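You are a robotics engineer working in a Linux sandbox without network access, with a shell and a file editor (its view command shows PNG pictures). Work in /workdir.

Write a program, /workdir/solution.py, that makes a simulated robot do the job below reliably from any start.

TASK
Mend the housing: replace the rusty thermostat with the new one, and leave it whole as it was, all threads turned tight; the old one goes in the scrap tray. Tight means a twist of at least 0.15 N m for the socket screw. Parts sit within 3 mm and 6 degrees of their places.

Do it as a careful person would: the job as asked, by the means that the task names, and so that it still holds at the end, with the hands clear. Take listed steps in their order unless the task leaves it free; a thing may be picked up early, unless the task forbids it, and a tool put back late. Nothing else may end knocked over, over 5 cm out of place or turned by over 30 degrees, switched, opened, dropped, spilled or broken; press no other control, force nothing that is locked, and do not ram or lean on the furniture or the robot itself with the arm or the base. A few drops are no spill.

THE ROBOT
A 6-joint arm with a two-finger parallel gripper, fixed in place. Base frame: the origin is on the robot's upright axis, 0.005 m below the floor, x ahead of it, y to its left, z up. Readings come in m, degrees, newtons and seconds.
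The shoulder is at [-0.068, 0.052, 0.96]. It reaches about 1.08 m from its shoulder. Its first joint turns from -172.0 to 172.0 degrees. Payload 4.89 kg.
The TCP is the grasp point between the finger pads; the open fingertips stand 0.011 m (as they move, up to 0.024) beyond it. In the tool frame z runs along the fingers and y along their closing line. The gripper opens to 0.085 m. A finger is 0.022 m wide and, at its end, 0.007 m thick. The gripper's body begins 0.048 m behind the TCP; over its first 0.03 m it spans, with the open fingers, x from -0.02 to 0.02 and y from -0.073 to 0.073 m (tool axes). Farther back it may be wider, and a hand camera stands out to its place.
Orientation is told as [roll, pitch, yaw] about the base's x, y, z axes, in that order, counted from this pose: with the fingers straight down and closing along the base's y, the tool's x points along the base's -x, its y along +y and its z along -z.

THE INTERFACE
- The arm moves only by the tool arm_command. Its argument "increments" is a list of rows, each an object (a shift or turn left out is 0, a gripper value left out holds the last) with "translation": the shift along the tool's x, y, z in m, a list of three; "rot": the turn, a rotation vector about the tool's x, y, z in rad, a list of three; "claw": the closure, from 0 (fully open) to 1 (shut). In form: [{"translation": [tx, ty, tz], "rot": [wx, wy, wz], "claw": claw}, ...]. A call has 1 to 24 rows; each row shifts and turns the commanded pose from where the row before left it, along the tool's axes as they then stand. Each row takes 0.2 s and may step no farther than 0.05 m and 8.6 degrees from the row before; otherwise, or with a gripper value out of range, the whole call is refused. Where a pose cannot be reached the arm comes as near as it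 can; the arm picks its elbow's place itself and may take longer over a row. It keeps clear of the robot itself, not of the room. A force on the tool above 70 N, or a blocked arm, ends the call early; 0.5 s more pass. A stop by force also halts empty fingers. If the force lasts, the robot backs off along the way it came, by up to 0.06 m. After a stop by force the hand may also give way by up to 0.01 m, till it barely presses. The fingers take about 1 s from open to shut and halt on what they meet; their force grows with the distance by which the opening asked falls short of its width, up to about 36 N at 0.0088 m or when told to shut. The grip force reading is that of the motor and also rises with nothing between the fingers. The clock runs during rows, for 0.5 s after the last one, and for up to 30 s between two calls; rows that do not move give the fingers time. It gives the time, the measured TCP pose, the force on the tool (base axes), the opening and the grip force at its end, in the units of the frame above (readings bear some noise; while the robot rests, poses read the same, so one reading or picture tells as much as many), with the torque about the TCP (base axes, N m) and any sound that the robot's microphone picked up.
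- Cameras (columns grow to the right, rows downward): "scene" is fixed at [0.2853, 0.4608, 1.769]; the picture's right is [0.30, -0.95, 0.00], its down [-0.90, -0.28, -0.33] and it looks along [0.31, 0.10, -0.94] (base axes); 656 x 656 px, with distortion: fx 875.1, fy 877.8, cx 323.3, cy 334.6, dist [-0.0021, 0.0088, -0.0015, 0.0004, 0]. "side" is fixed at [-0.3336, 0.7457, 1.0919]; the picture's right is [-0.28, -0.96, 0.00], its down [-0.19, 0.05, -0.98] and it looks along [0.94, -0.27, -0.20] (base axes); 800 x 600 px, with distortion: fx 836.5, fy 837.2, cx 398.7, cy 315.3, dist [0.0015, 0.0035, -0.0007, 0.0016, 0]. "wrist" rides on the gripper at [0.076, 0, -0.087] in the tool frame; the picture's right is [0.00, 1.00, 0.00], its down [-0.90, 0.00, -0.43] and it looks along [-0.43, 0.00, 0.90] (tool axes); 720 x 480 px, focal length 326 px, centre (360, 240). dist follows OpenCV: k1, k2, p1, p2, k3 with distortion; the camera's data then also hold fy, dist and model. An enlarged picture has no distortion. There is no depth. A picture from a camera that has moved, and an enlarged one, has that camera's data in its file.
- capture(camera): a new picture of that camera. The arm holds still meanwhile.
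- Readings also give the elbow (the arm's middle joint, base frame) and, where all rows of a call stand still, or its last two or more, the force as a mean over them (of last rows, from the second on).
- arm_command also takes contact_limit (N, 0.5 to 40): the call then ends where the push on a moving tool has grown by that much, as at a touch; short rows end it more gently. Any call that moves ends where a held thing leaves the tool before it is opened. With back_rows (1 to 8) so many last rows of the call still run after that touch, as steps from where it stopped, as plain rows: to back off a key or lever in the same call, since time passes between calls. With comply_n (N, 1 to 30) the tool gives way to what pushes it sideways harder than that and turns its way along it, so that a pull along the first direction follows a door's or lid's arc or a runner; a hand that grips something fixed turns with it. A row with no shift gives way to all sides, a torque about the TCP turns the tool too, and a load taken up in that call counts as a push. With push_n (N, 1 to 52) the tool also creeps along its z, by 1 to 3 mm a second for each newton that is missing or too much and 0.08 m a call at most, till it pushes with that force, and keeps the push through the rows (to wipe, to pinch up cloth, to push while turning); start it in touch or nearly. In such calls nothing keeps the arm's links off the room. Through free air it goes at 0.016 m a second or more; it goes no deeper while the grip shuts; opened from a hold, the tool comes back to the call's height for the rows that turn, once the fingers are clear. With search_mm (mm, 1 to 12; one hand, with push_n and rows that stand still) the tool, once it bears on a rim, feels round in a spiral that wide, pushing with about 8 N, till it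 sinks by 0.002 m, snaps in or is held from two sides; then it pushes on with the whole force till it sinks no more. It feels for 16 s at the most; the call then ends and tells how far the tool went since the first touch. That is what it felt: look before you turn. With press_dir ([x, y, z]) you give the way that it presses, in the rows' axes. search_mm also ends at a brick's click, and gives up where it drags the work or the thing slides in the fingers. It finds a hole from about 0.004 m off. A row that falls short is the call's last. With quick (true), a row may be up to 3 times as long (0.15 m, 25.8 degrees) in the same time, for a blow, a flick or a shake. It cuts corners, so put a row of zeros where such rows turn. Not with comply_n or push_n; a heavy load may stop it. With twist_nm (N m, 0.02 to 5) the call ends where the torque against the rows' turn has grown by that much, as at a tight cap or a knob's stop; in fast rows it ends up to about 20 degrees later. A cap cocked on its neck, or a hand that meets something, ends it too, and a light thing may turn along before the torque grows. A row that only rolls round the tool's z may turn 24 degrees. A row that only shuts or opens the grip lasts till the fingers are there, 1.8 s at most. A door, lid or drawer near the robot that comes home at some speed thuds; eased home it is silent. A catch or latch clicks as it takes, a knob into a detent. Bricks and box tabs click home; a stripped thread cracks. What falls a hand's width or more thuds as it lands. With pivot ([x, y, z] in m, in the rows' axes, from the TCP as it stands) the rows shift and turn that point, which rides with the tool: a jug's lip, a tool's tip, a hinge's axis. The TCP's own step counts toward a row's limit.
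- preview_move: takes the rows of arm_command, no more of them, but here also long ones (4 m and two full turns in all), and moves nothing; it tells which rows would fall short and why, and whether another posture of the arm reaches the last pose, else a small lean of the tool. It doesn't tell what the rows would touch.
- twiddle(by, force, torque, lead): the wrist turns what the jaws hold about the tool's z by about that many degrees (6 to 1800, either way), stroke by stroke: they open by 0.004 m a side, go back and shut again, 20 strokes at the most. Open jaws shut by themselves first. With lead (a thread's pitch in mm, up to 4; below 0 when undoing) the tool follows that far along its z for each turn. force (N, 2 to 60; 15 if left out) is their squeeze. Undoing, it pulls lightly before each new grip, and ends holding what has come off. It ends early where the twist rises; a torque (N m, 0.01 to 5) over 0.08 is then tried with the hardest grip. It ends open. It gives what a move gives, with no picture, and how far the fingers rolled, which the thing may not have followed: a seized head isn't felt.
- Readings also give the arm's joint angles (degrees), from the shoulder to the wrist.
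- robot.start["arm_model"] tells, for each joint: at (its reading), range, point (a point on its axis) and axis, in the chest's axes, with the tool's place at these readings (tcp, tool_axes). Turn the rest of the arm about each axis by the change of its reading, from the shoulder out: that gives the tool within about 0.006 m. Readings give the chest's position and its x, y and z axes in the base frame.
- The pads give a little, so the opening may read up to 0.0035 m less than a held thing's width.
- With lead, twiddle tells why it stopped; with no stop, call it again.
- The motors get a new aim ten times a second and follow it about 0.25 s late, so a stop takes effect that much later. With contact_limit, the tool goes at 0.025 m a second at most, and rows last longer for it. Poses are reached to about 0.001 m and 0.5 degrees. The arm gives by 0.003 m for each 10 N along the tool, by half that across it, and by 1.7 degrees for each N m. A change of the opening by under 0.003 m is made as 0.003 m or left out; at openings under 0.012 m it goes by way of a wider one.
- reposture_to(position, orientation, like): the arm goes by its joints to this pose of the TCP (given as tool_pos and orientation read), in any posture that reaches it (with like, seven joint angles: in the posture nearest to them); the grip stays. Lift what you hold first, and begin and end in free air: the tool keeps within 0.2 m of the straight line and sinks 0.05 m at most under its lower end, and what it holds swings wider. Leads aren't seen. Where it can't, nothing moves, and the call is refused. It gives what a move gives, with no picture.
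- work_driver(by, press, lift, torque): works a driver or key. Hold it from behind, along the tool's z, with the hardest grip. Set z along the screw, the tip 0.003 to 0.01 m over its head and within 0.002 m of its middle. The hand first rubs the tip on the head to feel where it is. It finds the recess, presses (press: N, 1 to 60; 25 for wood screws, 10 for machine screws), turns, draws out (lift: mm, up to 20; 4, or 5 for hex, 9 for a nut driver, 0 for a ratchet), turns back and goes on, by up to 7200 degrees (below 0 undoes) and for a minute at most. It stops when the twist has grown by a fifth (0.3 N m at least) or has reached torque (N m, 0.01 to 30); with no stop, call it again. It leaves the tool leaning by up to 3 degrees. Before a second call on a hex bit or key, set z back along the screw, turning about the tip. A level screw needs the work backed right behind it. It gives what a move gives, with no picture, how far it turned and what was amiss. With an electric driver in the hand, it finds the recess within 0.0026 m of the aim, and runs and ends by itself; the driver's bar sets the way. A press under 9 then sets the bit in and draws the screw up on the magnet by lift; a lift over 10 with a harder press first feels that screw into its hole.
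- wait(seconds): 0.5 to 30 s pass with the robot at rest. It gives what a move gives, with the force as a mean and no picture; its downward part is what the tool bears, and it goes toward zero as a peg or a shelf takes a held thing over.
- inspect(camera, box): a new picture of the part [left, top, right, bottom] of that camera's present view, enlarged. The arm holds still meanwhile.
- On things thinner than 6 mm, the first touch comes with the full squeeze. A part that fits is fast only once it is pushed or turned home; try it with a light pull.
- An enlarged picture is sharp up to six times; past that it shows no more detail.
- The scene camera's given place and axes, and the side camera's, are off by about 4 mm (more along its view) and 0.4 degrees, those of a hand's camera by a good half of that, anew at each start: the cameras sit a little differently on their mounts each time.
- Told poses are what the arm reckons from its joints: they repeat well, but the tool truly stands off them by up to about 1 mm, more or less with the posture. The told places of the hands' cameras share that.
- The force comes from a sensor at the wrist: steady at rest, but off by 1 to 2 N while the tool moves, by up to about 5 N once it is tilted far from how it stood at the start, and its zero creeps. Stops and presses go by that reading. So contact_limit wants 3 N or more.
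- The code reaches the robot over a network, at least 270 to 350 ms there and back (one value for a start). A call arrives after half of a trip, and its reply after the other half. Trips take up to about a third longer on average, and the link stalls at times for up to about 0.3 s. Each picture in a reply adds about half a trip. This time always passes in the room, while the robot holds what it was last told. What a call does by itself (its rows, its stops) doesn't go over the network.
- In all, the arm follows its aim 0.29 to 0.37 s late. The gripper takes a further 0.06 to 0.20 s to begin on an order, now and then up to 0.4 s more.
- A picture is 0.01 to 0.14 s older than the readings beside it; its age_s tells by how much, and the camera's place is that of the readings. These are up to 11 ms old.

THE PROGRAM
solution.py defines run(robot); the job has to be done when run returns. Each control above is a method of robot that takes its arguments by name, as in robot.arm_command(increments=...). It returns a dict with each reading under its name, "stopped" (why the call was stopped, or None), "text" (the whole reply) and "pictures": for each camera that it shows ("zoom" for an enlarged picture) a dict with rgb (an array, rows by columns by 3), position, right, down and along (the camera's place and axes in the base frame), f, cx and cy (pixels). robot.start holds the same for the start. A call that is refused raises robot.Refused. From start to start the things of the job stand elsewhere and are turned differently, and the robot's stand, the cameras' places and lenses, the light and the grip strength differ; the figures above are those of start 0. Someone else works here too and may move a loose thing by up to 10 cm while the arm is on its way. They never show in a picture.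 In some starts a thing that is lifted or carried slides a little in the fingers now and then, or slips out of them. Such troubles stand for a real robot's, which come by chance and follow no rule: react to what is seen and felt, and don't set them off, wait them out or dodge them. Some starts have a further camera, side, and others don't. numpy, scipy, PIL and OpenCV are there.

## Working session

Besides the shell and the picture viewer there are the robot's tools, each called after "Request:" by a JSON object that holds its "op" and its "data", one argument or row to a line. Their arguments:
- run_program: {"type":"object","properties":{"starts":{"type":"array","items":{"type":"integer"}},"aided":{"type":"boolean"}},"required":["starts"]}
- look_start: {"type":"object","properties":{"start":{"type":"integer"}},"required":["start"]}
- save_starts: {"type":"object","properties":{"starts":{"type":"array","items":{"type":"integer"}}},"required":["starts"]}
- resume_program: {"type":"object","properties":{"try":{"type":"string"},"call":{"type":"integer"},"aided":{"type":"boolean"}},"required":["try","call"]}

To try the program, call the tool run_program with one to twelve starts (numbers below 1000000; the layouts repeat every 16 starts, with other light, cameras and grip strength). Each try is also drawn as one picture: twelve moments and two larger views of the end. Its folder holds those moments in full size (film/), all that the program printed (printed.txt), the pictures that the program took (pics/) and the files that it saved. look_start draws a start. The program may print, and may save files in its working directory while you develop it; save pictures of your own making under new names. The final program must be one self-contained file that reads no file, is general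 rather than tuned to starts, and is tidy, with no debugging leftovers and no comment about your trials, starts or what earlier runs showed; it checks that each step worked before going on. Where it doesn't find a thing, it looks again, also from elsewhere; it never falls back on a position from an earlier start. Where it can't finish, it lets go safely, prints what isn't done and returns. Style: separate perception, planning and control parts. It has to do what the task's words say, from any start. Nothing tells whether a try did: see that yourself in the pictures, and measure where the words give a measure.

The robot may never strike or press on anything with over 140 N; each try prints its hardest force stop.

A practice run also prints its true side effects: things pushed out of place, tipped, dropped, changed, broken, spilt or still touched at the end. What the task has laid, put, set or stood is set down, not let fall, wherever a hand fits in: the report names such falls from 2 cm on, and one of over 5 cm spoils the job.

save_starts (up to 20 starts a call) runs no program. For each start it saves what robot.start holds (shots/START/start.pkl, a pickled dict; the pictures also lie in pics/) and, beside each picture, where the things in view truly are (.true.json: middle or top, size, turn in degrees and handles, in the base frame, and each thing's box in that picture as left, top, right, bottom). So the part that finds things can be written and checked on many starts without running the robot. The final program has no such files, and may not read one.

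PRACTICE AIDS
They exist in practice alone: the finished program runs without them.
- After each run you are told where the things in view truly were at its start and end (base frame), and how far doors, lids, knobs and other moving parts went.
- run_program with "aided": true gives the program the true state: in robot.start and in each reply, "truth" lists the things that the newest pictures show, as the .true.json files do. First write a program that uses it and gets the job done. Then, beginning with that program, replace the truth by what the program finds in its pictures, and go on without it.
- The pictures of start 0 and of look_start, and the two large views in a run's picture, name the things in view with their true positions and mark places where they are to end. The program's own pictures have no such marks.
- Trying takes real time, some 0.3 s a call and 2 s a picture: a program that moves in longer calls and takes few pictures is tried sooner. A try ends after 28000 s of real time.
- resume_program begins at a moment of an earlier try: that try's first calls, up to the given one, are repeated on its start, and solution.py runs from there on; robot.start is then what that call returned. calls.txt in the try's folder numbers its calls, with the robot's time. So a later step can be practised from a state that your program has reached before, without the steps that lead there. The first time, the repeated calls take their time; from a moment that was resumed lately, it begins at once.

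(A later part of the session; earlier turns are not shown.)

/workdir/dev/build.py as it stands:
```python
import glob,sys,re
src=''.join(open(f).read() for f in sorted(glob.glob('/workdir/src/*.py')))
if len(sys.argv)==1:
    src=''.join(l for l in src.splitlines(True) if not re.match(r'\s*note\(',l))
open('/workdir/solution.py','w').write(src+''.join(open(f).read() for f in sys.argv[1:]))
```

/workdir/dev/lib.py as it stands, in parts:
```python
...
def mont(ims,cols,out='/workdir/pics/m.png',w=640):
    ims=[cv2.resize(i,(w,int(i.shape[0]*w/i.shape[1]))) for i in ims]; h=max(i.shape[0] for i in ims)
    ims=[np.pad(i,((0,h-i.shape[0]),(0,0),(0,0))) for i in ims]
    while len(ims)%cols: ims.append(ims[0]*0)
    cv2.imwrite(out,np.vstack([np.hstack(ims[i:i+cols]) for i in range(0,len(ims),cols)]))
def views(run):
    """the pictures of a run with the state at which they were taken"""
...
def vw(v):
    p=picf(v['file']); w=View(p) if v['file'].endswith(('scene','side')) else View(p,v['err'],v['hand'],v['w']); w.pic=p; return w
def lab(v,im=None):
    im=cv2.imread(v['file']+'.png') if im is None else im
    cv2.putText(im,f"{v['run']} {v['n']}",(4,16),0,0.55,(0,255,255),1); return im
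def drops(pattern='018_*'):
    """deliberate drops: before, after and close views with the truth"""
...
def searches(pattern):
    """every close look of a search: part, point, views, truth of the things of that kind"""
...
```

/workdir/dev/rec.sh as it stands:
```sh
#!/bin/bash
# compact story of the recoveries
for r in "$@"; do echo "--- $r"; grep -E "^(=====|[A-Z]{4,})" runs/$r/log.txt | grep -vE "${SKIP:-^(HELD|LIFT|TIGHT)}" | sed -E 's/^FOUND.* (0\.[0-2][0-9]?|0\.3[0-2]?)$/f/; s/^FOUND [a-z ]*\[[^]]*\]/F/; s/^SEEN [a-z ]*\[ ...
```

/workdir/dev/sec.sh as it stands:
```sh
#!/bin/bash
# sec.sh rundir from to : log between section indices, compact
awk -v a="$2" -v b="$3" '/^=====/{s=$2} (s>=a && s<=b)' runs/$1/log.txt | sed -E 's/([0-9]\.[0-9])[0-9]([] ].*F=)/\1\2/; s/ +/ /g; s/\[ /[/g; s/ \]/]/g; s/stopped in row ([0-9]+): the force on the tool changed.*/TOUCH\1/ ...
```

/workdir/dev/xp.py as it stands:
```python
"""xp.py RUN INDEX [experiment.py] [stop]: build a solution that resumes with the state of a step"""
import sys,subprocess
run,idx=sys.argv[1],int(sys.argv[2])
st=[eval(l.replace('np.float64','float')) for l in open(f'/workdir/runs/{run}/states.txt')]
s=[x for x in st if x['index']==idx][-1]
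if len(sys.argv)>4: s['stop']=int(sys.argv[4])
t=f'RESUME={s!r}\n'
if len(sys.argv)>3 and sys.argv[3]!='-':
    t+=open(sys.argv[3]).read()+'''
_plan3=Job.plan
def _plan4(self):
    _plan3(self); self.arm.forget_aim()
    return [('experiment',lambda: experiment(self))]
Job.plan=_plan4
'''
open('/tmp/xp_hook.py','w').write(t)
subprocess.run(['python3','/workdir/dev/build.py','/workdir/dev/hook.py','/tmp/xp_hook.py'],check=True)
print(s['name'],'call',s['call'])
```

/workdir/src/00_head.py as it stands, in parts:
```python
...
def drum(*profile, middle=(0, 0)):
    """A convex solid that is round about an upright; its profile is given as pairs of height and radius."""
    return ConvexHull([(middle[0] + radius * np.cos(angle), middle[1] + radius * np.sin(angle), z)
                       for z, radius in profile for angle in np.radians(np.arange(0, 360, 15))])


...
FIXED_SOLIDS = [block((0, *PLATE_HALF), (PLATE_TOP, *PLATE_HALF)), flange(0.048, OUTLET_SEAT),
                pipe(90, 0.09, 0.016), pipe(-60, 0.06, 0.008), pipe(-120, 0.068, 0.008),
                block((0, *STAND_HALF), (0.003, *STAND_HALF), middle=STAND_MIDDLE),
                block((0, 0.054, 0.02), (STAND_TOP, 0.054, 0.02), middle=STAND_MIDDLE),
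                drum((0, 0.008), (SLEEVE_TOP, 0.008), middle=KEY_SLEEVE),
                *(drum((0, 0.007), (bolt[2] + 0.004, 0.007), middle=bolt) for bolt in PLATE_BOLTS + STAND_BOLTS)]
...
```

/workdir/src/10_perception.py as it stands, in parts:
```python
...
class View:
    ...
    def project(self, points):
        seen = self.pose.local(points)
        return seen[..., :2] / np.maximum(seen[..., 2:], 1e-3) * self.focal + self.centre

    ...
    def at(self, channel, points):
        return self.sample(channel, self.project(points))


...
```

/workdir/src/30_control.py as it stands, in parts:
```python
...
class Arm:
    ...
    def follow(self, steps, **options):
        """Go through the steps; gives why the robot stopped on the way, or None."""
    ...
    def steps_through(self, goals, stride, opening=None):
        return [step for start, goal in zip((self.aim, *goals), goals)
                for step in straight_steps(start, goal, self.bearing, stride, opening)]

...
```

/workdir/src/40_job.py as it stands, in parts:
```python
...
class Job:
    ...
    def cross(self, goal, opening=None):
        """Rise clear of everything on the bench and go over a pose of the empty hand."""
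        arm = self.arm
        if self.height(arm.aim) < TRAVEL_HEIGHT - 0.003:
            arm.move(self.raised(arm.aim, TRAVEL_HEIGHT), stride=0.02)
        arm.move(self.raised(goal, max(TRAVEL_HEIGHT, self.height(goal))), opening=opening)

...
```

```bash
cd /workdir && grep -B1 "TEXT :" runs/02*/log.txt runs/01[5-9]*/log.txt | grep -v "TEXT\|^--" | sed -E 's/ +/ /g; s/runs.//; s/.log.txt-/ /; s/T=\[[^]]*\]//' | cut -c1-210 | awk 'NR%2==0' | head -30
cat > /tmp/exp.py <<'EOF'
def experiment(job):
    a=job.arm
    job.cross(job.at(0,0,0.3,90))
    g=job.at(0,0.35,0.55,90)
    r=a.follow(a.steps_through([g],0.03))
    print(r); print(a.reading['text']); print([k for k in a.reading])
EOF
python3 dev/xp.py 023_start43 1 /tmp/exp.py
```

```text
023_start43 851 t=1781.6 arm [2] p=[247.64 143.65 243.2 ] y=-6.0 tl=0.3 F=[-3.1 0.75 1.5 ]  w=85.1 g=0.2 
017_start37 135 t=498.4 arm [2] p=[-130.84 26.21 174.01] y=47.9 tl=0.6 F=[-0.14 -0.01 -0.8 ]  w=11.9 g=19.5 
017_start38 135 t=426.8 arm [1] p=[-220.65 10.18 173.69] y=59.0 tl=0.4 F=[-0.16 -0.27 -0.2 ]  w=12.1 g=41.0 
017_start39 137 t=431.0 arm [3] p=[-151.42 44.17 174.19] y=38.4 tl=0.5 F=[-0.23 -0.73 -1.1 ]  w=12.0 g=43.5 
018_start20 220 t=551.4 arm [12] p=[ -99.02 -466.57 217.1 ] y=55.2 tl=0.2 F=[ 0.43 -0.42 0.4 ]  w=85.1 g=0.0 
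018_start20 223 t=554.4 arm [12] p=[ -99.02 -466.57 217.1 ] y=55.2 tl=0.2 F=[0.35 0.08 0.4 ]  w=85.1 g=0.1 
018_start20 226 t=557.5 arm [14] p=[ -99.02 -466.57 217.1 ] y=55.2 tl=0.2 F=[ 0.57 -0.27 0.2 ]  w=85.1 g=0.0 
018_start29 38 t=67.7 arm [1] p=[-129.99 -42.75 229.2 ] y=90.0 tl=0.4 F=[ 0.07 -0.07 -0.2 ]  w=85.3 g=0.1 
018_start29 77 t=220.2 arm [1] p=[-129.47 -42.27 229.8 ] y=90.0 tl=0.7 F=[ 0.2 -0.36 -0.7 ]  w=85.3 g=0.1 
018_start29 91 t=240.5 arm [1] p=[-130.12 -42.6 228.7 ] y=90.1 tl=0.5 F=[ 0.27 -0.43 0.2 ]  w=85.3 g=0.0 
018_start29 132 t=391.9 arm [1] p=[-130.49 -43.08 228.6 ] y=90.1 tl=0.4 F=[-0.12 0.71 -0.4 ]  w=85.3 g=0.1 
018_start29 146 t=415.9 arm [1] p=[-129.4 -42.2 227.8] y=89.8 tl=0.5 F=[-0.4 0.58 -0.4 ]  w=85.3 g=0.0 
018_start29 162 t=443.4 arm [1] p=[-130.21 -43.09 228.7 ] y=90.2 tl=0.5 F=[0.45 0.69 0. ]  w=85.3 g=0.1 
018_start29 176 t=467.0 arm [1] p=[-130.48 -42.8 229.9 ] y=89.7 tl=0.6 F=[-0.02 -0.42 0. ]  w=85.3 g=0.2 
018_start29 192 t=498.6 arm [9] p=[-120.87 -40.95 229.3 ] y=90.0 tl=0.1 F=[ 0.77 -0.1 -0.8 ]  w=85.3 g=0.0 
018_start29 198 t=506.0 arm [11] p=[-105.09 -33.09 232.7 ] y=67.9 tl=0.3 F=[ 0.48 -0.51 -0.5 ]  w=85.3 g=0.0 
018_start29 201 t=509.8 arm [8] p=[-109.43 -31.66 229.9 ] y=67.4 tl=0.8 F=[ 0.4 -0.72 -0.3 ]  w=85.3 g=0.1 
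018_start29 204 t=512.7 arm [12] p=[-113.81 -31.65 227.8 ] y=68.9 tl=1.1 F=[-0.5 -0.05 0.2 ]  w=85.3 g=0.0 
018_start29 209 t=520.5 arm [9] p=[-126.57 -42.3 229.2 ] y=89.9 tl=0.2 F=[ 0.28 -0.15 -0.8 ]  w=85.3 g=0.1 
018_start29 229 t=556.0 arm [9] p=[-127.06 -41.93 229.4 ] y=89.9 tl=0.4 F=[-0.19 0.5 -0.1 ]  w=85.3 g=0.1 
018_start29 237 t=566.1 arm [9] p=[-126.9 -41.66 229.1 ] y=90.0 tl=0.5 F=[ 0.2 -0.22 -0.3 ]  w=85.3 g=0.1 
018_start29 253 t=595.3 arm [9] p=[-126.64 -42.09 228.2 ] y=90.1 tl=0.3 F=[ 0.04 -0.92 -0.6 ]  w=84.8 g=0.1 
018_start30 183 t=469.1 arm [9] p=[-141.32 15.48 198.6 ] y=40.7 tl=0.1 F=[ 0.01 0.14 -0.1 ]  w=85.1 g=0.0 
018_start30 186 t=471.6 arm [7] p=[-145.19 16.06 196.7 ] y=41.6 tl=0.5 F=[0.44 0.26 0.2 ]  w=85.1 g=0.0 
018_start30 189 t=474.4 arm [15] p=[-150.46 17.91 193.5 ] y=51.0 tl=1.2 F=[0.46 0.54 0.2 ]  w=85.1 g=0.0 
018_start30 240 t=559.1 arm [12] p=[-172.29 -4.94 217.4 ] y=56.1 tl=0.1 F=[0.54 0.75 0.4 ]  w=85.1 g=0.1 
018_start30 243 t=561.6 arm [7] p=[-176.54 -4.99 215.4 ] y=56.2 tl=0.5 F=[0.74 0.53 0.5 ]  w=85.1 g=0.1 
018_start30 246 t=564.2 arm [14] p=[-181.04 -4.45 213.7 ] y=58.6 tl=0.8 F=[0.75 0.81 0.6 ]  w=85.1 g=0.1 
turn the key aside call 18
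```

Request:
{"op": "resume_program", "data": {
  "try": "023_start43",
  "call": 18,
  "aided": true
}}

```text
start 43: the program ran to its end; ended at 36 s after 4 calls; force stops 0; side effects: none; picture: runs/024_start43/film.png
truly, at the start (base frame, m): new thermostat middle [0.345, 0.57, 0.76], turned 178.0 degrees; water outlet middle [0.397, 0.708, 0.825], turned -44.0 degrees; socket screw middle [0.363, 0.742, 0.796], turned -44.0 degrees; socket screw middle [0.432, 0.675, 0.796], turned -44.0 degrees; rusty thermostat middle [0.397, 0.708, 0.784], turned -44.0 degrees; scrap top [0.182, 0.867, 0.735], turned -43.0 degrees; hex key middle [0.565, 0.566, 0.804], turned -44.0 degrees; scrap tray middle [0.182, 0.867, 0.749], turned -43.0 degrees
truly, at the end (base frame, m): new thermostat middle [0.345, 0.57, 0.76], turned 178.0 degrees; water outlet middle [0.397, 0.708, 0.825], turned -44.0 degrees; socket screw middle [0.363, 0.742, 0.796], turned -44.0 degrees; socket screw middle [0.432, 0.675, 0.796], turned -44.0 degrees; rusty thermostat middle [0.397, 0.708, 0.784], turned -44.0 degrees; scrap top [0.182, 0.867, 0.735], turned -43.0 degrees; hex key middle [0.565, 0.566, 0.804], turned -44.0 degrees; leaflet middle [0.53, 0.981, 0.864], turned -46.0 degrees; scrap tray middle [0.182, 0.867, 0.749], turned -43.0 degrees
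None
time_s: 35.5
tool_pos: [0.4432, 0.7549, 1.0777]
orientation: [0.0, -0.4, 45.7]
force: [0.0, 0.6, -0.2]
ft_torque: [-0.08, 0.0, 0.01]
gripper_width: 0.0
gripper_force: 23.8
joint angles: [54.0, 63.1, 0.0, 1.7, 65.3, 90.0, 8.3]
elbow: [0.2769, 0.311, 1.1518]
out of reach, approached as far as the arm can: row 3 (row 3: joint 3 at its end (1 is at the shoulder); short by 0.007 m and 0.0 degrees)
joints allow a turn about the tool's z of: [160.0, -180.0]
chest position: [0.0, 0.0, 0.9602]
chest axes: [[1.0, 0.0, -0.0001], [0.0, 1.0, -0.0001], [0.0001, 0.0001, 1.0]]
['stopped', 'text', 'time_s', 'tool_pos', 'orientation', 'force', 'ft_torque', 'gripper_width', 'gripper_force', 'joint angles', 'elbow', 'out of reach, approached as far as the arm can', "joints allow a turn about the tool's z of", 'chest position', 'chest axes', 'truth', 'pictures']
Done.
```

```bash
cd /workdir && cat > dev/t_land.py <<'EOF'
exec(open('/workdir/dev/lib.py').read())
D=drops()
print('018:',[(tuple(np.round(d['at']*1000).astype(int).tolist()),tuple(np.round(d['c']*1000).astype(int).tolist()),d['tilt']) for d in D if 'screw' in d['name']])
print('key:',[(tuple(np.round(d['at']*1000).astype(int).tolist()),tuple(np.round(d['c']*1000).astype(int).tolist()),d['tilt']) for d in D if 'key' in d['name']])
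EOF
python3 dev/t_land.py; grep -h "^FELL" runs/018*/log.txt | awk '{print}' | grep -c . ; for r in runs/02[0-3]*; do dev/rec.sh $(basename $r) | tail -1 | tr '#' '\n' | grep -E "^(2|3|8|10)\|" | grep -E "DROPPED|TROUBLE" | sed "s/^/$(basename $r) /" | cut -c1-260; done
```

```text
018: [((163, 13), (160, 13, 32), 0.0), ((147, 15), (127, 75, 5), 81.0), ((94, 5), (107, 24, 5), 81.0), ((42, -28), (40, -28, 22), 0.0), ((126, 9), (108, 21, 4), 81.0), ((94, -6), (88, -5, 9), 56.0), ((53, 1), (48, 1, 73), 0.0), ((-40, -8), (-88, 3, 11), 56.0), ((80, 4), (78, 4, 22), 0.0), ((-24, -22), (-31, -16, 85), 0.0), ((113, 8), (108, 2, 5), 81.0), ((63, -19), (59, 5, 13), 81.0), ((168, 14), (165, 13, 32), 0.0), ((74, -15), (74, -23, 13), 81.0), ((140, 11), (96, -6, 5), 81.0), ((80, 4), (79, 5, 21), 0.0), ((-16, -30), (-140, -98, 5), 81.0), ((131, 10), (116, 8, 6), 81.0), ((94, -6), (100, -24, 6), 81.0)]
key: [((92, -20), (-195, 129, 9), 90.0), ((0, -45), (70, -101, 9), 90.0), ((127, -10), (140, -29, 9), 82.0), ((138, -7), (146, 142, 10), 90.0), ((-48, 0), (-226, -58, 55), 180.0), ((127, -10), (120, 102, 21), 85.0), ((69, -26), (23, -37, 67), 98.0), ((127, -10), (13, -155, 9), 90.0), ((-24, -22), (-363, 74, 8), 90.0)]
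56
020_start20 2|FUMBLE right [68 -14 82 ]|DROPPED|F [113 -86 1] 83 0.59|F [55 -2 60] 23 0.34|F [185 41 14] 157 0.54|F [71 -48 1] 28 0.51|F [40 -98 58] 75 0.5|F [53 -106 59] 99 0.44|f|F [236 40 1 ] 100 0.4|f|f|f|PINCH 0.013 81 hand 2 104 2 0|L True -0.4|F [119 -1
020_start20 3|FUMBLE left [57 -35 70 ]|DROPPED|F [72 -52 0] 8 0.63|F [-43 9 69] 92 0.35|F [179 16 18 ] 10 0.64|F [73 -54 0] 10 0.62|f|F [19 -38 30] 107 0.51|F [-92 216 69 ] 24 0.61|F [178 16 17] 7 0.6|F [235 40 2] 86 0.37|f|f|S 0.1|F [-353 257 43] 62 0.37|f|F 
020_start25 2|FUMBLE right [102 -37 11]|DROPPED|F [93 -30 14] 1 0.89|S 0.68|L True 13.4|EASED 0.7|
020_start25 3|FUMBLE left [-43 -12 105]|DROPPED|F [-180 54 48] 95 0.34|f|F [-48 0 72] 4 0.56|F [179 16 17] 11 0.58|F [-28 -32 6] 88 0.34|F [-48 0 72] 4 0.55|f|F [-122 60 8] 92 0.5|F [177 16 18 ] 4 0.61|F [226 -8 117] 85 0.38|f|F [236 40 1] 101 0.42|F [279 146 
020_start37 2|FUMBLE right [176 14 36]|DROPPED|F [212 -38 3] 77 0.61|F [42 -23 61 ] 115 0.35|F [186 41 14] 154 0.5|F [183 -14 -4 ] 11 0.58|f|f|f|F [217 14 84] 7 0.43|F [236 40 0] 98 0.34|f|F [238 151 18] 153 0.56|
021_start20 3|FUMBLE left [134 7 30 ]|DROPPED|F [102 -9 14 ] 0 0.85|S 0.68|L True -0.4|
021_start20 8|S 0.49|FUMBLE left [25 -51 80 ]|DROPPED|F [29 -109 5] 81 0.5|PINCH 0.013 72 hand 9 84 20 0|L True -0.9|f|F [147 -143 5] 81 0.54|PINCH 0.013 45 hand 36 19 38 0|L True 1.0|F [167 -138 14] 17 0.49|PINCH 0.013 0 hand 17 168 330 0|L True 1.4|f|f|F [17
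021_start20 10|S 0.51|FUMBLE right [93 -45 25 ]|DROPPED|F [107 -59 14 ] 0 0.83|S 0.85|L True 0.4|
021_start25 2|FUMBLE right [83 -23 43]|DROPPED|F [66 -41 13] 81 0.64|
021_start37 2|FUMBLE right [93 -30 20]|DROPPED|F [99 -14 5] 81 0.5|PINCH 0.013 63 hand 18 11 6 0|L True -0.7|f|F [165 -134 5] 81 0.49|PINCH 0.013 45 hand 36 165 35 0|L True -0.1|F [173 -126 5] 81 0.34|F [174 -126 5] 81 0.51|PINCH 0.013 63 hand 18 111 30 0|L Tr
021_start37 3|FUMBLE left [45 -41 71]|DROPPED|F [65 -111 5] 81 0.49|PINCH 0.013 45 hand 36 134 29 0|L True -2.0|f|F [142 -159 5] 81 0.5|PINCH 0.013 45 hand 36 183 36 0|L True 0.3|F [156 -160 14 ] 0 0.81|S 0.73|L True 0.4|
021_start38 2|FUMBLE right [158 6 45]|DROPPED|F [100 81 5] 81 0.52|PINCH 0.008 63 hand 18 98 13 0|L True 0.6|F [-236 -164 5] 81 0.45|PINCH 0.013 45 hand 36 36 38 0|L True -3.0|F [-248 -159 14 ] 0 0.82|S 0.7|L True 0.7|
022_start39 3|DROPPED|F [82 -137 5] 81 0.53|PINCH 0.013 45 hand 36 65 188 0|L True -0.9|f|F [145 -161 13] 0 0.81|S 0.9|L True -0.4|
022_start43 2|DROPPED|F [88 -25 13] 0 0.77|S 0.62|L True -0.1|
022_start48 10|S 0.48|DROPPED|F [95 -62 5] 81 0.46|PINCH 0.013 45 hand 36 121 16 0|L True -3.2|f|F [171 -167 5] 81 0.47|PINCH 0.013 45 hand 36 31 202 0|L True -0.9|F [150 -167 5] 81 0.45|PINCH 0.013 45 hand 36 1 198 0|L True -3.8|F [143 -157 5] 81 0.45|PINCH 0
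023_start21 2|FUMBLE lift right [48 0 76 ]|TROUBLE fumbled|F [52 -16 21] 180 0.65|TROUBLE the right lies where the hand cannot get at it|F [52 -16 21] 180 0.62|TROUBLE the right lies where the hand cannot get at it|F [52 -16 21] 179 0.62|TROUBLE the right lies
023_start22 2|FUMBLE route right [75 -34 32 ]|TROUBLE fumbled|F [18 -76 5] 81 0.54|PINCH 0.013 81 hand 15 163 4 0|L True 0.5|F [-240 -163 5] 81 0.53|PINCH 0.013 45 hand 36 34 194 0|L True 1.0|F [-250 -161 13] 0 0.83|S 0.67|L True 0.9|
023_start22 10|S 0.54|FUMBLE route right [67 -20 83 ]|TROUBLE fumbled|F [80 -33 21] 0 0.83|S 0.7|L True 0.0|
023_start43 2|FUMBLE lower right [176 14 18]|TROUBLE fumbled|F [176 16 17] 5 0.54|PINCH 0.013 9 hand 12 9 40 0|L True -1.9|F [199 -140 13] 0 0.83|S 0.89|L True 0.8|
023_start43 3|FUMBLE lower left [146 14 18]|TROUBLE fumbled|F [146 14 17] 10 0.59|PINCH 0.013 0 hand 10 37 60 0|L True -1.0|F [198 -137 13] 0 0.81|S 0.89|L True 12.6|EASED 0.1|
023_start43 10|S 0.52|FUMBLE lift right [176 14 13 ]|TROUBLE fumbled|f|f|F [177 16 16] 2 0.58|PINCH 0.013 9 hand 10 7 42 0|L True -1.3|F [169 -140 13] 0 0.82|S 0.87|L True 2.0|EASED 1.7|
023_start48 2|FUMBLE route right [136 -4 46]|TROUBLE fumbled|F [115 -10 5] 81 0.51|PINCH 0.013 81 hand 15 -53 4 0|F [115 -10 5] 81 0.5|PINCH 0.013 81 hand 15 -53 7 0|F [116 -10 5] 81 0.5|PINCH 0.029 81 hand 3 36 1 0|F [120 -21 5] 81 0.51|PINCH 0.013 81 hand 15
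023_start48 10|S 0.48|FUMBLE route right [109 -61 12]|TROUBLE fumbled|F [130 -58 14 ] 0 0.83|S 0.86|L True 0.2|
023_start52 2|FUMBLE lift right [47 -0 73]|TROUBLE fumbled|F [47 -0 71] 1 0.53|S 0.43|L True 0.2|
023_start52 3|FUMBLE lift left [-47 0 76]|TROUBLE fumbled|F [-48 0 72] 1 0.59|S 0.5|TROUBLE the left is stuck|F [-48 0 72] 1 0.56|S 0.46|TROUBLE the left is stuck|F [-47 0 72] 1 0.55|S 0.45|TROUBLE the left is stuck|F [-48 0 72] 1 0.56|S 0.5|TROUBLE the left i
023_start54 2|FUMBLE lift right [47 -0 76]|TROUBLE fumbled|F [47 0 72] 1 0.58|S 0.42|L True 0.6|
023_start54 3|FUMBLE lower left [146 14 18]|TROUBLE fumbled|F [146 15 17] 3 0.56|S 0.54|L True 0.1|
```

```bash
cd /workdir && cat > /tmp/a.py <<'EOF'
exec(open('/workdir/dev/lib.py').read())
S=searches('023_start21')[0]; T=searches('023_start48')[0]
mont([lab(v) for v in S['close'][:4]+T['close'][:4]],4,w=400)
EOF
python3 /tmp/a.py; dev/sec.sh 023_start48 2 2 | grep -vE "preview|capture|inspect" | grep -A7 "^PINCH" | cut -c1-170 | head -36
```

```text
PINCH 0.013 [-12.19 16.02 34.28] 81 hand 15 -53 4 0
105 t=260.6 arm [24] p=[135.9 7.75 175.71] y=12.9 tl=10.7 F=[0.93 -0.6 0.6] T=[0.08 0.15 -0.03] w=22.5 g=0.1 
106 t=263.5 arm [9] p=[110.7 6.98 175.61] y=-53.5 tl=14.7 F=[1.4 -0.97 0.] T=[0.11 0.18 -0.06] w=22.5 g=0.1 
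107 t=265.8 arm [6] p=[110.9 6.58 73.91] y=-53.4 tl=14.7 F=[0.89 -0.32 0.2] T=[0.02 0.11 -0.02] w=22.5 g=0.0 
108 t=269.4 arm [13, 4.0] p=[109.8 6.9 37.51] y=-53.4 tl=14.6 F=[-0.79 -1.16 2.8] T=[0.13 0.07 -0.02] w=21.9 g=0.1 
109 t=270.9 arm [9, 4.0] p=[109.4 7.11 37.01] y=-53.4 tl=14.7 F=[0.13 -0.48 -0.1] T=[0.06 0.21 -0.03] w=21.9 g=0.1 TOUCH3
110 t=272.1 arm [1] p=[110.1 6.63 38.11] y=-53.4 tl=14.7 F=[-0.39 0.31 0.5] T=[0.01 0.17 -0.01] w=21.9 g=0.1 
111 t=274.4 arm [3] p=[110.1 6.63 38.11] y=-53.4 tl=14.7 F=[0.61 -0.52 0.42] T=[0.03 0.12 -0.03] w=0.0 g=24.0 
--
PINCH 0.013 [-20.12 -0.84 34.28] 81 hand 15 -53 7 0
139 t=321.7 arm [24] p=[135.5 6.84 175.11] y=13.5 tl=10.8 F=[1.44 -0.75 0.4] T=[0.11 0.22 -0.04] w=21.6 g=0.2 
140 t=324.5 arm [9] p=[109.9 6.32 175.41] y=-53.1 tl=14.9 F=[0.72 -0.06 0.1] T=[-0.01 0.08 -0.02] w=21.6 g=0.2 
141 t=326.7 arm [6] p=[110.4 7.09 73.61] y=-52.9 tl=14.9 F=[0.88 -0.18 -0.3] T=[-0.02 0.12 -0.02] w=21.6 g=0.0 
142 t=330.7 arm [13, 4.0] p=[110.0 7.26 37.31] y=-52.9 tl=14.8 F=[0.46 -2.01 0.6] T=[0.24 0.13 -0.08] w=21.6 g=0.2 TOUCH13
143 t=331.8 arm [1] p=[110.1 7.41 38.31] y=-52.9 tl=14.8 F=[0.97 -1.52 -0.2] T=[0.17 0.12 -0.06] w=21.6 g=0.1 
144 t=333.9 arm [3] p=[110.0 7.47 38.41] y=-52.9 tl=14.8 F=[0.7 -1.59 0.15] T=[0.2 0.07 -0.06] w=0.0 g=25.2 
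145 t=335.9 arm [3] p=[110.0 7.47 38.41] y=-52.9 tl=14.8 F=[0.71 -1.6 0.16] T=[0.23 0.05 -0.07] w=21.9 g=0.0 
--
PINCH 0.029 [-12.41 17.78 17.43] 81 hand 3 36 1 0
172 t=381.0 arm [20] p=[120.1 -7.05 175.51] y=36.0 tl=2.9 F=[1.16 -0.79 0.2] T=[0.13 0.15 -0.01] w=42.0 g=0.1 
173 t=383.2 arm [6] p=[120.6 -6.78 73.21] y=36.1 tl=3.3 F=[1.15 -0.65 0.5] T=[0.11 0.16 0.02] w=42.0 g=0.1 
174 t=386.8 arm [13, 4.0] p=[119.4 -6.57 36.41] y=36.1 tl=3.3 F=[1.19 -0.43 -0.5] T=[0.08 0.14 0.] w=42.0 g=0.1 
175 t=389.5 arm [9, 4.0] p=[119.7 -6.46 27.71] y=36.1 tl=3.3 F=[0.63 -0.49 0.7] T=[0.07 0.09 0.01] w=42.0 g=0.0 
176 t=390.7 arm [1] p=[119.2 -6.59 28.71] y=36.1 tl=3.3 F=[0.96 -0.88 0.7] T=[0.15 0.14 0.01] w=42.0 g=0.0 
177 t=393.1 arm [3] p=[120.5 -9.5 33.11] y=35.7 tl=3.0 F=[1.25 -7.67 7.34] T=[-0.16 0.1 -0.19] w=8.1 g=31.0 
 * socket screw [121.43 -19.86 5.71] yaw -146 tilt 81 [-4.29 15.71]
--
PINCH 0.013 [-11.73 -18.44 23.41] 81 hand 15 122 2 0
205 t=439.0 arm [11] p=[111.7 -19.11 175.61] y=121.8 tl=14.8 F=[1.21 -0.57 0.] T=[0.12 0.17 0.02] w=21.9 g=0.1 
206 t=441.2 arm [6] p=[111.8 -18.5 73.91] y=121.9 tl=14.7 F=[0.66 -1.91 0.3] T=[0.29 0.09 0.06] w=21.9 g=0.0 
207 t=444.8 arm [13, 4.0] p=[112.4 -18.24 36.11] y=121.9 tl=14.7 F=[0.54 -0.93 0.3] T=[0.17 0.07 0.04] w=21.9 g=0.1 
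208 t=447.6 arm [9, 4.0] p=[112.0 -18.5 30.71] y=121.9 tl=14.8 F=[1.17 -0.29 -0.3] T=[0.1 0.14 0.04] w=21.9 g=0.1 TOUCH9
209 t=448.8 arm [1] p=[112.1 -18.56 31.71] y=121.9 tl=14.7 F=[0.29 -0.61 0.2] T=[0.12 0.03 0.02] w=21.9 g=0.0 
210 t=450.8 arm [3] p=[112.1 -18.56 31.71] y=121.9 tl=14.7 F=[0.4 -0.86 0.18] T=[0.17 0.06 0.02] w=11.7 g=30.5 
 * socket screw [122.22 -20.48 5.71] yaw -147 tilt 81 [-4.29 15.71]
--
```

View /workdir/pics/m.png

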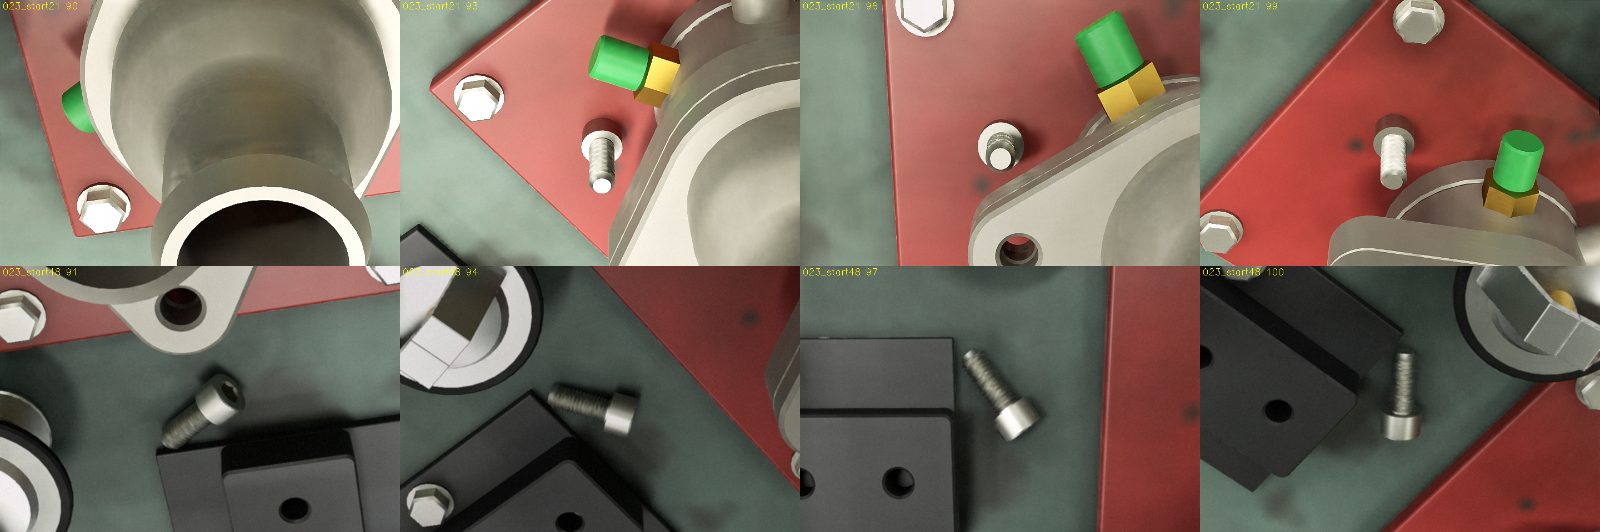

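```bash
cd /workdir && cat > /tmp/a.py <<'EOF'
exec(open('/workdir/dev/lib.py').read())
S=searches('023_start21')[0]; T=searches('023_start48')[0]
def ov(v,solids):
    w=vw(v); im=w.pic['rgb'][...,::-1].copy()
    for s in solids:
        for z in np.unique(np.round(s.points[:,2],5)):
            p=s.points[abs(s.points[:,2]-z)<1e-5]
            h=cv2.convexHull(w.project(v['H'](p)).astype(np.float32)).astype(np.int32)
            cv2.polylines(im,[h],True,(0,255,255),1)
    return lab(v,im)
extra=[drum((0.008,0.03),(0.048,0.03))]
vs=views('023_start48')
mont([ov(v,FIXED_SOLIDS+extra) for v in [S['close'][3],S['close'][4],T['close'][2],T['close'][0]]],2,w=640)
EOF
python3 /tmp/a.py
```

```text
(no output)
```

View /workdir/pics/m.png

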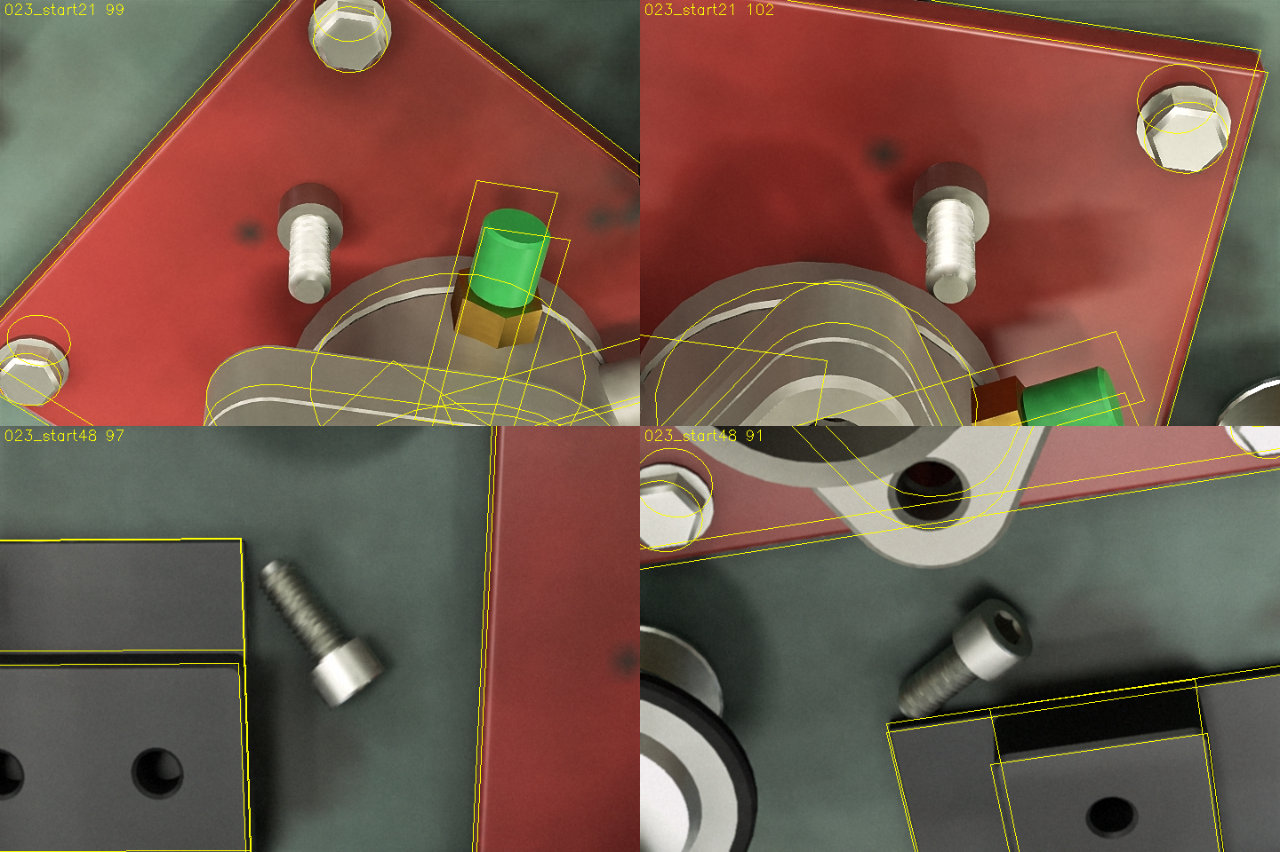

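```bash
cd /workdir && dev/sec.sh 023_start48 7 7 | grep -vE "preview|capture|inspect" | awk '/^PINCH/{p++} p==1' | sed -E 's/T=\[[^]]*\]//' | cut -c1-150 | head -26; echo ...; dev/sec.sh 023_start48 7 7 | grep -vE "preview|capture|inspect" | awk '/^LOWER/{p++} p==12' | sed -E 's/T=\[[^]]*\]//' | cut -c1-150 | head -10
```

```text
PINCH 0.034 [-2.86 15.4 62.48] 81 hand 31 80 47 0
531 t=1142.0 arm [18] p=[-57.6 83.69 176.01] y=80.3 tl=30.9 F=[1.57 -1.23 0.2]  w=48.9 g=0.0 
532 t=1144.0 arm [5] p=[-58.3 83.97 78.01] y=80.3 tl=30.9 F=[1.97 -1.54 0.1]  w=48.9 g=0.0 
533 t=1147.6 arm [13, 4.0] p=[-57.9 84.16 42.11] y=80.3 tl=30.8 F=[1.12 -1.65 0.4]  w=48.9 g=0.1 
534 t=1150.4 arm [9, 4.0] p=[-57.8 83.74 32.41] y=80.3 tl=30.8 F=[0.86 -1.82 0.5]  w=48.9 g=0.0 
535 t=1151.6 arm [1] p=[-58.0 83.93 33.61] y=80.3 tl=30.8 F=[0.92 -1.74 -0.3]  w=48.9 g=0.0 
536 t=1153.9 arm [3] p=[-58.0 83.86 33.51] y=80.3 tl=30.9 F=[0.89 -1.64 -0.42]  w=33.6 g=30.4 
537 t=1156.9 arm [10, 10] p=[-58.2 84.41 64.01] y=80.3 tl=30.7 F=[1.02 -0.8 -1.9]  w=33.6 g=30.9 
 * water outlet [-48.31 112.1 57.71] yaw -14 tilt 108 [7.71 106.71]
HELD outlet [1.33 -5.39 10.41] [-15.05 -3.04 -0.08] 0.48
540 t=1164.9 arm [24] p=[147.5 -102.53 128.81] y=1.4 tl=43.5 F=[0.9 -0.96 -1.7]  w=33.6 g=30.6 
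 * water outlet [151.41 -103.14 98.71] yaw -95 tilt 37 [43.71 153.71]
541 t=1166.5 arm [3] p=[170.8 -139.3 89.11] y=-9.2 tl=54.1 F=[0.98 -1.66 -2.]  w=33.6 g=31.3 
 * water outlet [168.62 -139.53 58.71] yaw -108 tilt 26 [6.71 111.71]
 * water outlet [167.21 -139.69 58.71] yaw -108 tilt 27 [5.71 111.71]
HELD outlet [1.97 -3.51 9.95] [-13.39 -3.07 -0.18] 0.52
543 t=1169.4 arm [1] p=[170.5 -139.15 75.21] y=-8.9 tl=55.8 F=[1.7 -1.72 -2.]  w=33.6 g=31.2 
 * water outlet [167.05 -138.29 44.71] yaw -109 tilt 25 [-7.29 97.71]
 * water outlet [167.05 -138.29 44.71] yaw -109 tilt 25 [-7.29 96.71]
HELD outlet [1.08 -5.5 10.01] [-15.34 -2.97 -0.03] 0.57
545 t=1172.3 arm [1] p=[169.9 -139.08 75.81] y=-9.3 tl=53.7 F=[1.44 -1.89 -2.]  w=33.6 g=30.8 
 * water outlet [167.83 -138.91 45.71] yaw -108 tilt 27 [-7.29 98.71]
HELD outlet [0.96 -3.24 9.95] [-13.37 -2.99 -0.16] 0.56
547 t=1175.3 arm [1] p=[169.3 -139.72 74.51] y=-8.8 tl=55.9 F=[1.21 -2.35 -2.4]  w=33.6 g=30.6 
 * water outlet [166.43 -139.08 44.71] yaw -109 tilt 25 [-7.29 96.71]
 * water outlet [166.43 -139.08 44.71] yaw -108 tilt 25 [-7.29 96.71]
...
LOWER outlet True 11.6
626 t=1295.3 arm [2, 10] p=[169.3 -139.72 80.51] y=-9.5 tl=54.2 F=[2.23 -1.37 -3.4]  w=33.6 g=30.5 
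 * water outlet [167.21 -139.69 50.71] yaw -108 tilt 26 [-2.29 103.71]
627 t=1296.9 arm [3] p=[169.4 -139.64 80.51] y=-9.5 tl=54.3 F=[1.95 -1.5 -3.41]  w=33.6 g=30.7 
628 t=1298.6 arm [24, 4.0] p=[169.2 -139.38 74.71] y=-9.4 tl=54.3 F=[1.36 -1.83 -0.3]  w=33.6 g=30.7 TOUCH4
 * water outlet [166.43 -139.08 44.71] yaw -108 tilt 26 [-7.29 97.71]
629 t=1300.6 arm [3] p=[169.3 -139.36 74.71] y=-9.4 tl=54.3 F=[1.51 -1.77 -0.09]  w=48.0 g=0.0 
 * water outlet [181.15 -143. 36.71] yaw -105 tilt 0 [0.71 72.71]
631 t=1303.3 arm [6] p=[169.3 -139.58 175.11] y=-8.9 tl=54.1 F=[1.03 -1.44 -1.6]  w=48.0 g=0.1 
632 t=1308.3 arm [20] p=[-0.2 -80.46 259.71] y=90.3 tl=0.4 F=[0.7 -1.06 -1.2]  w=85.2 g=0.1 
```

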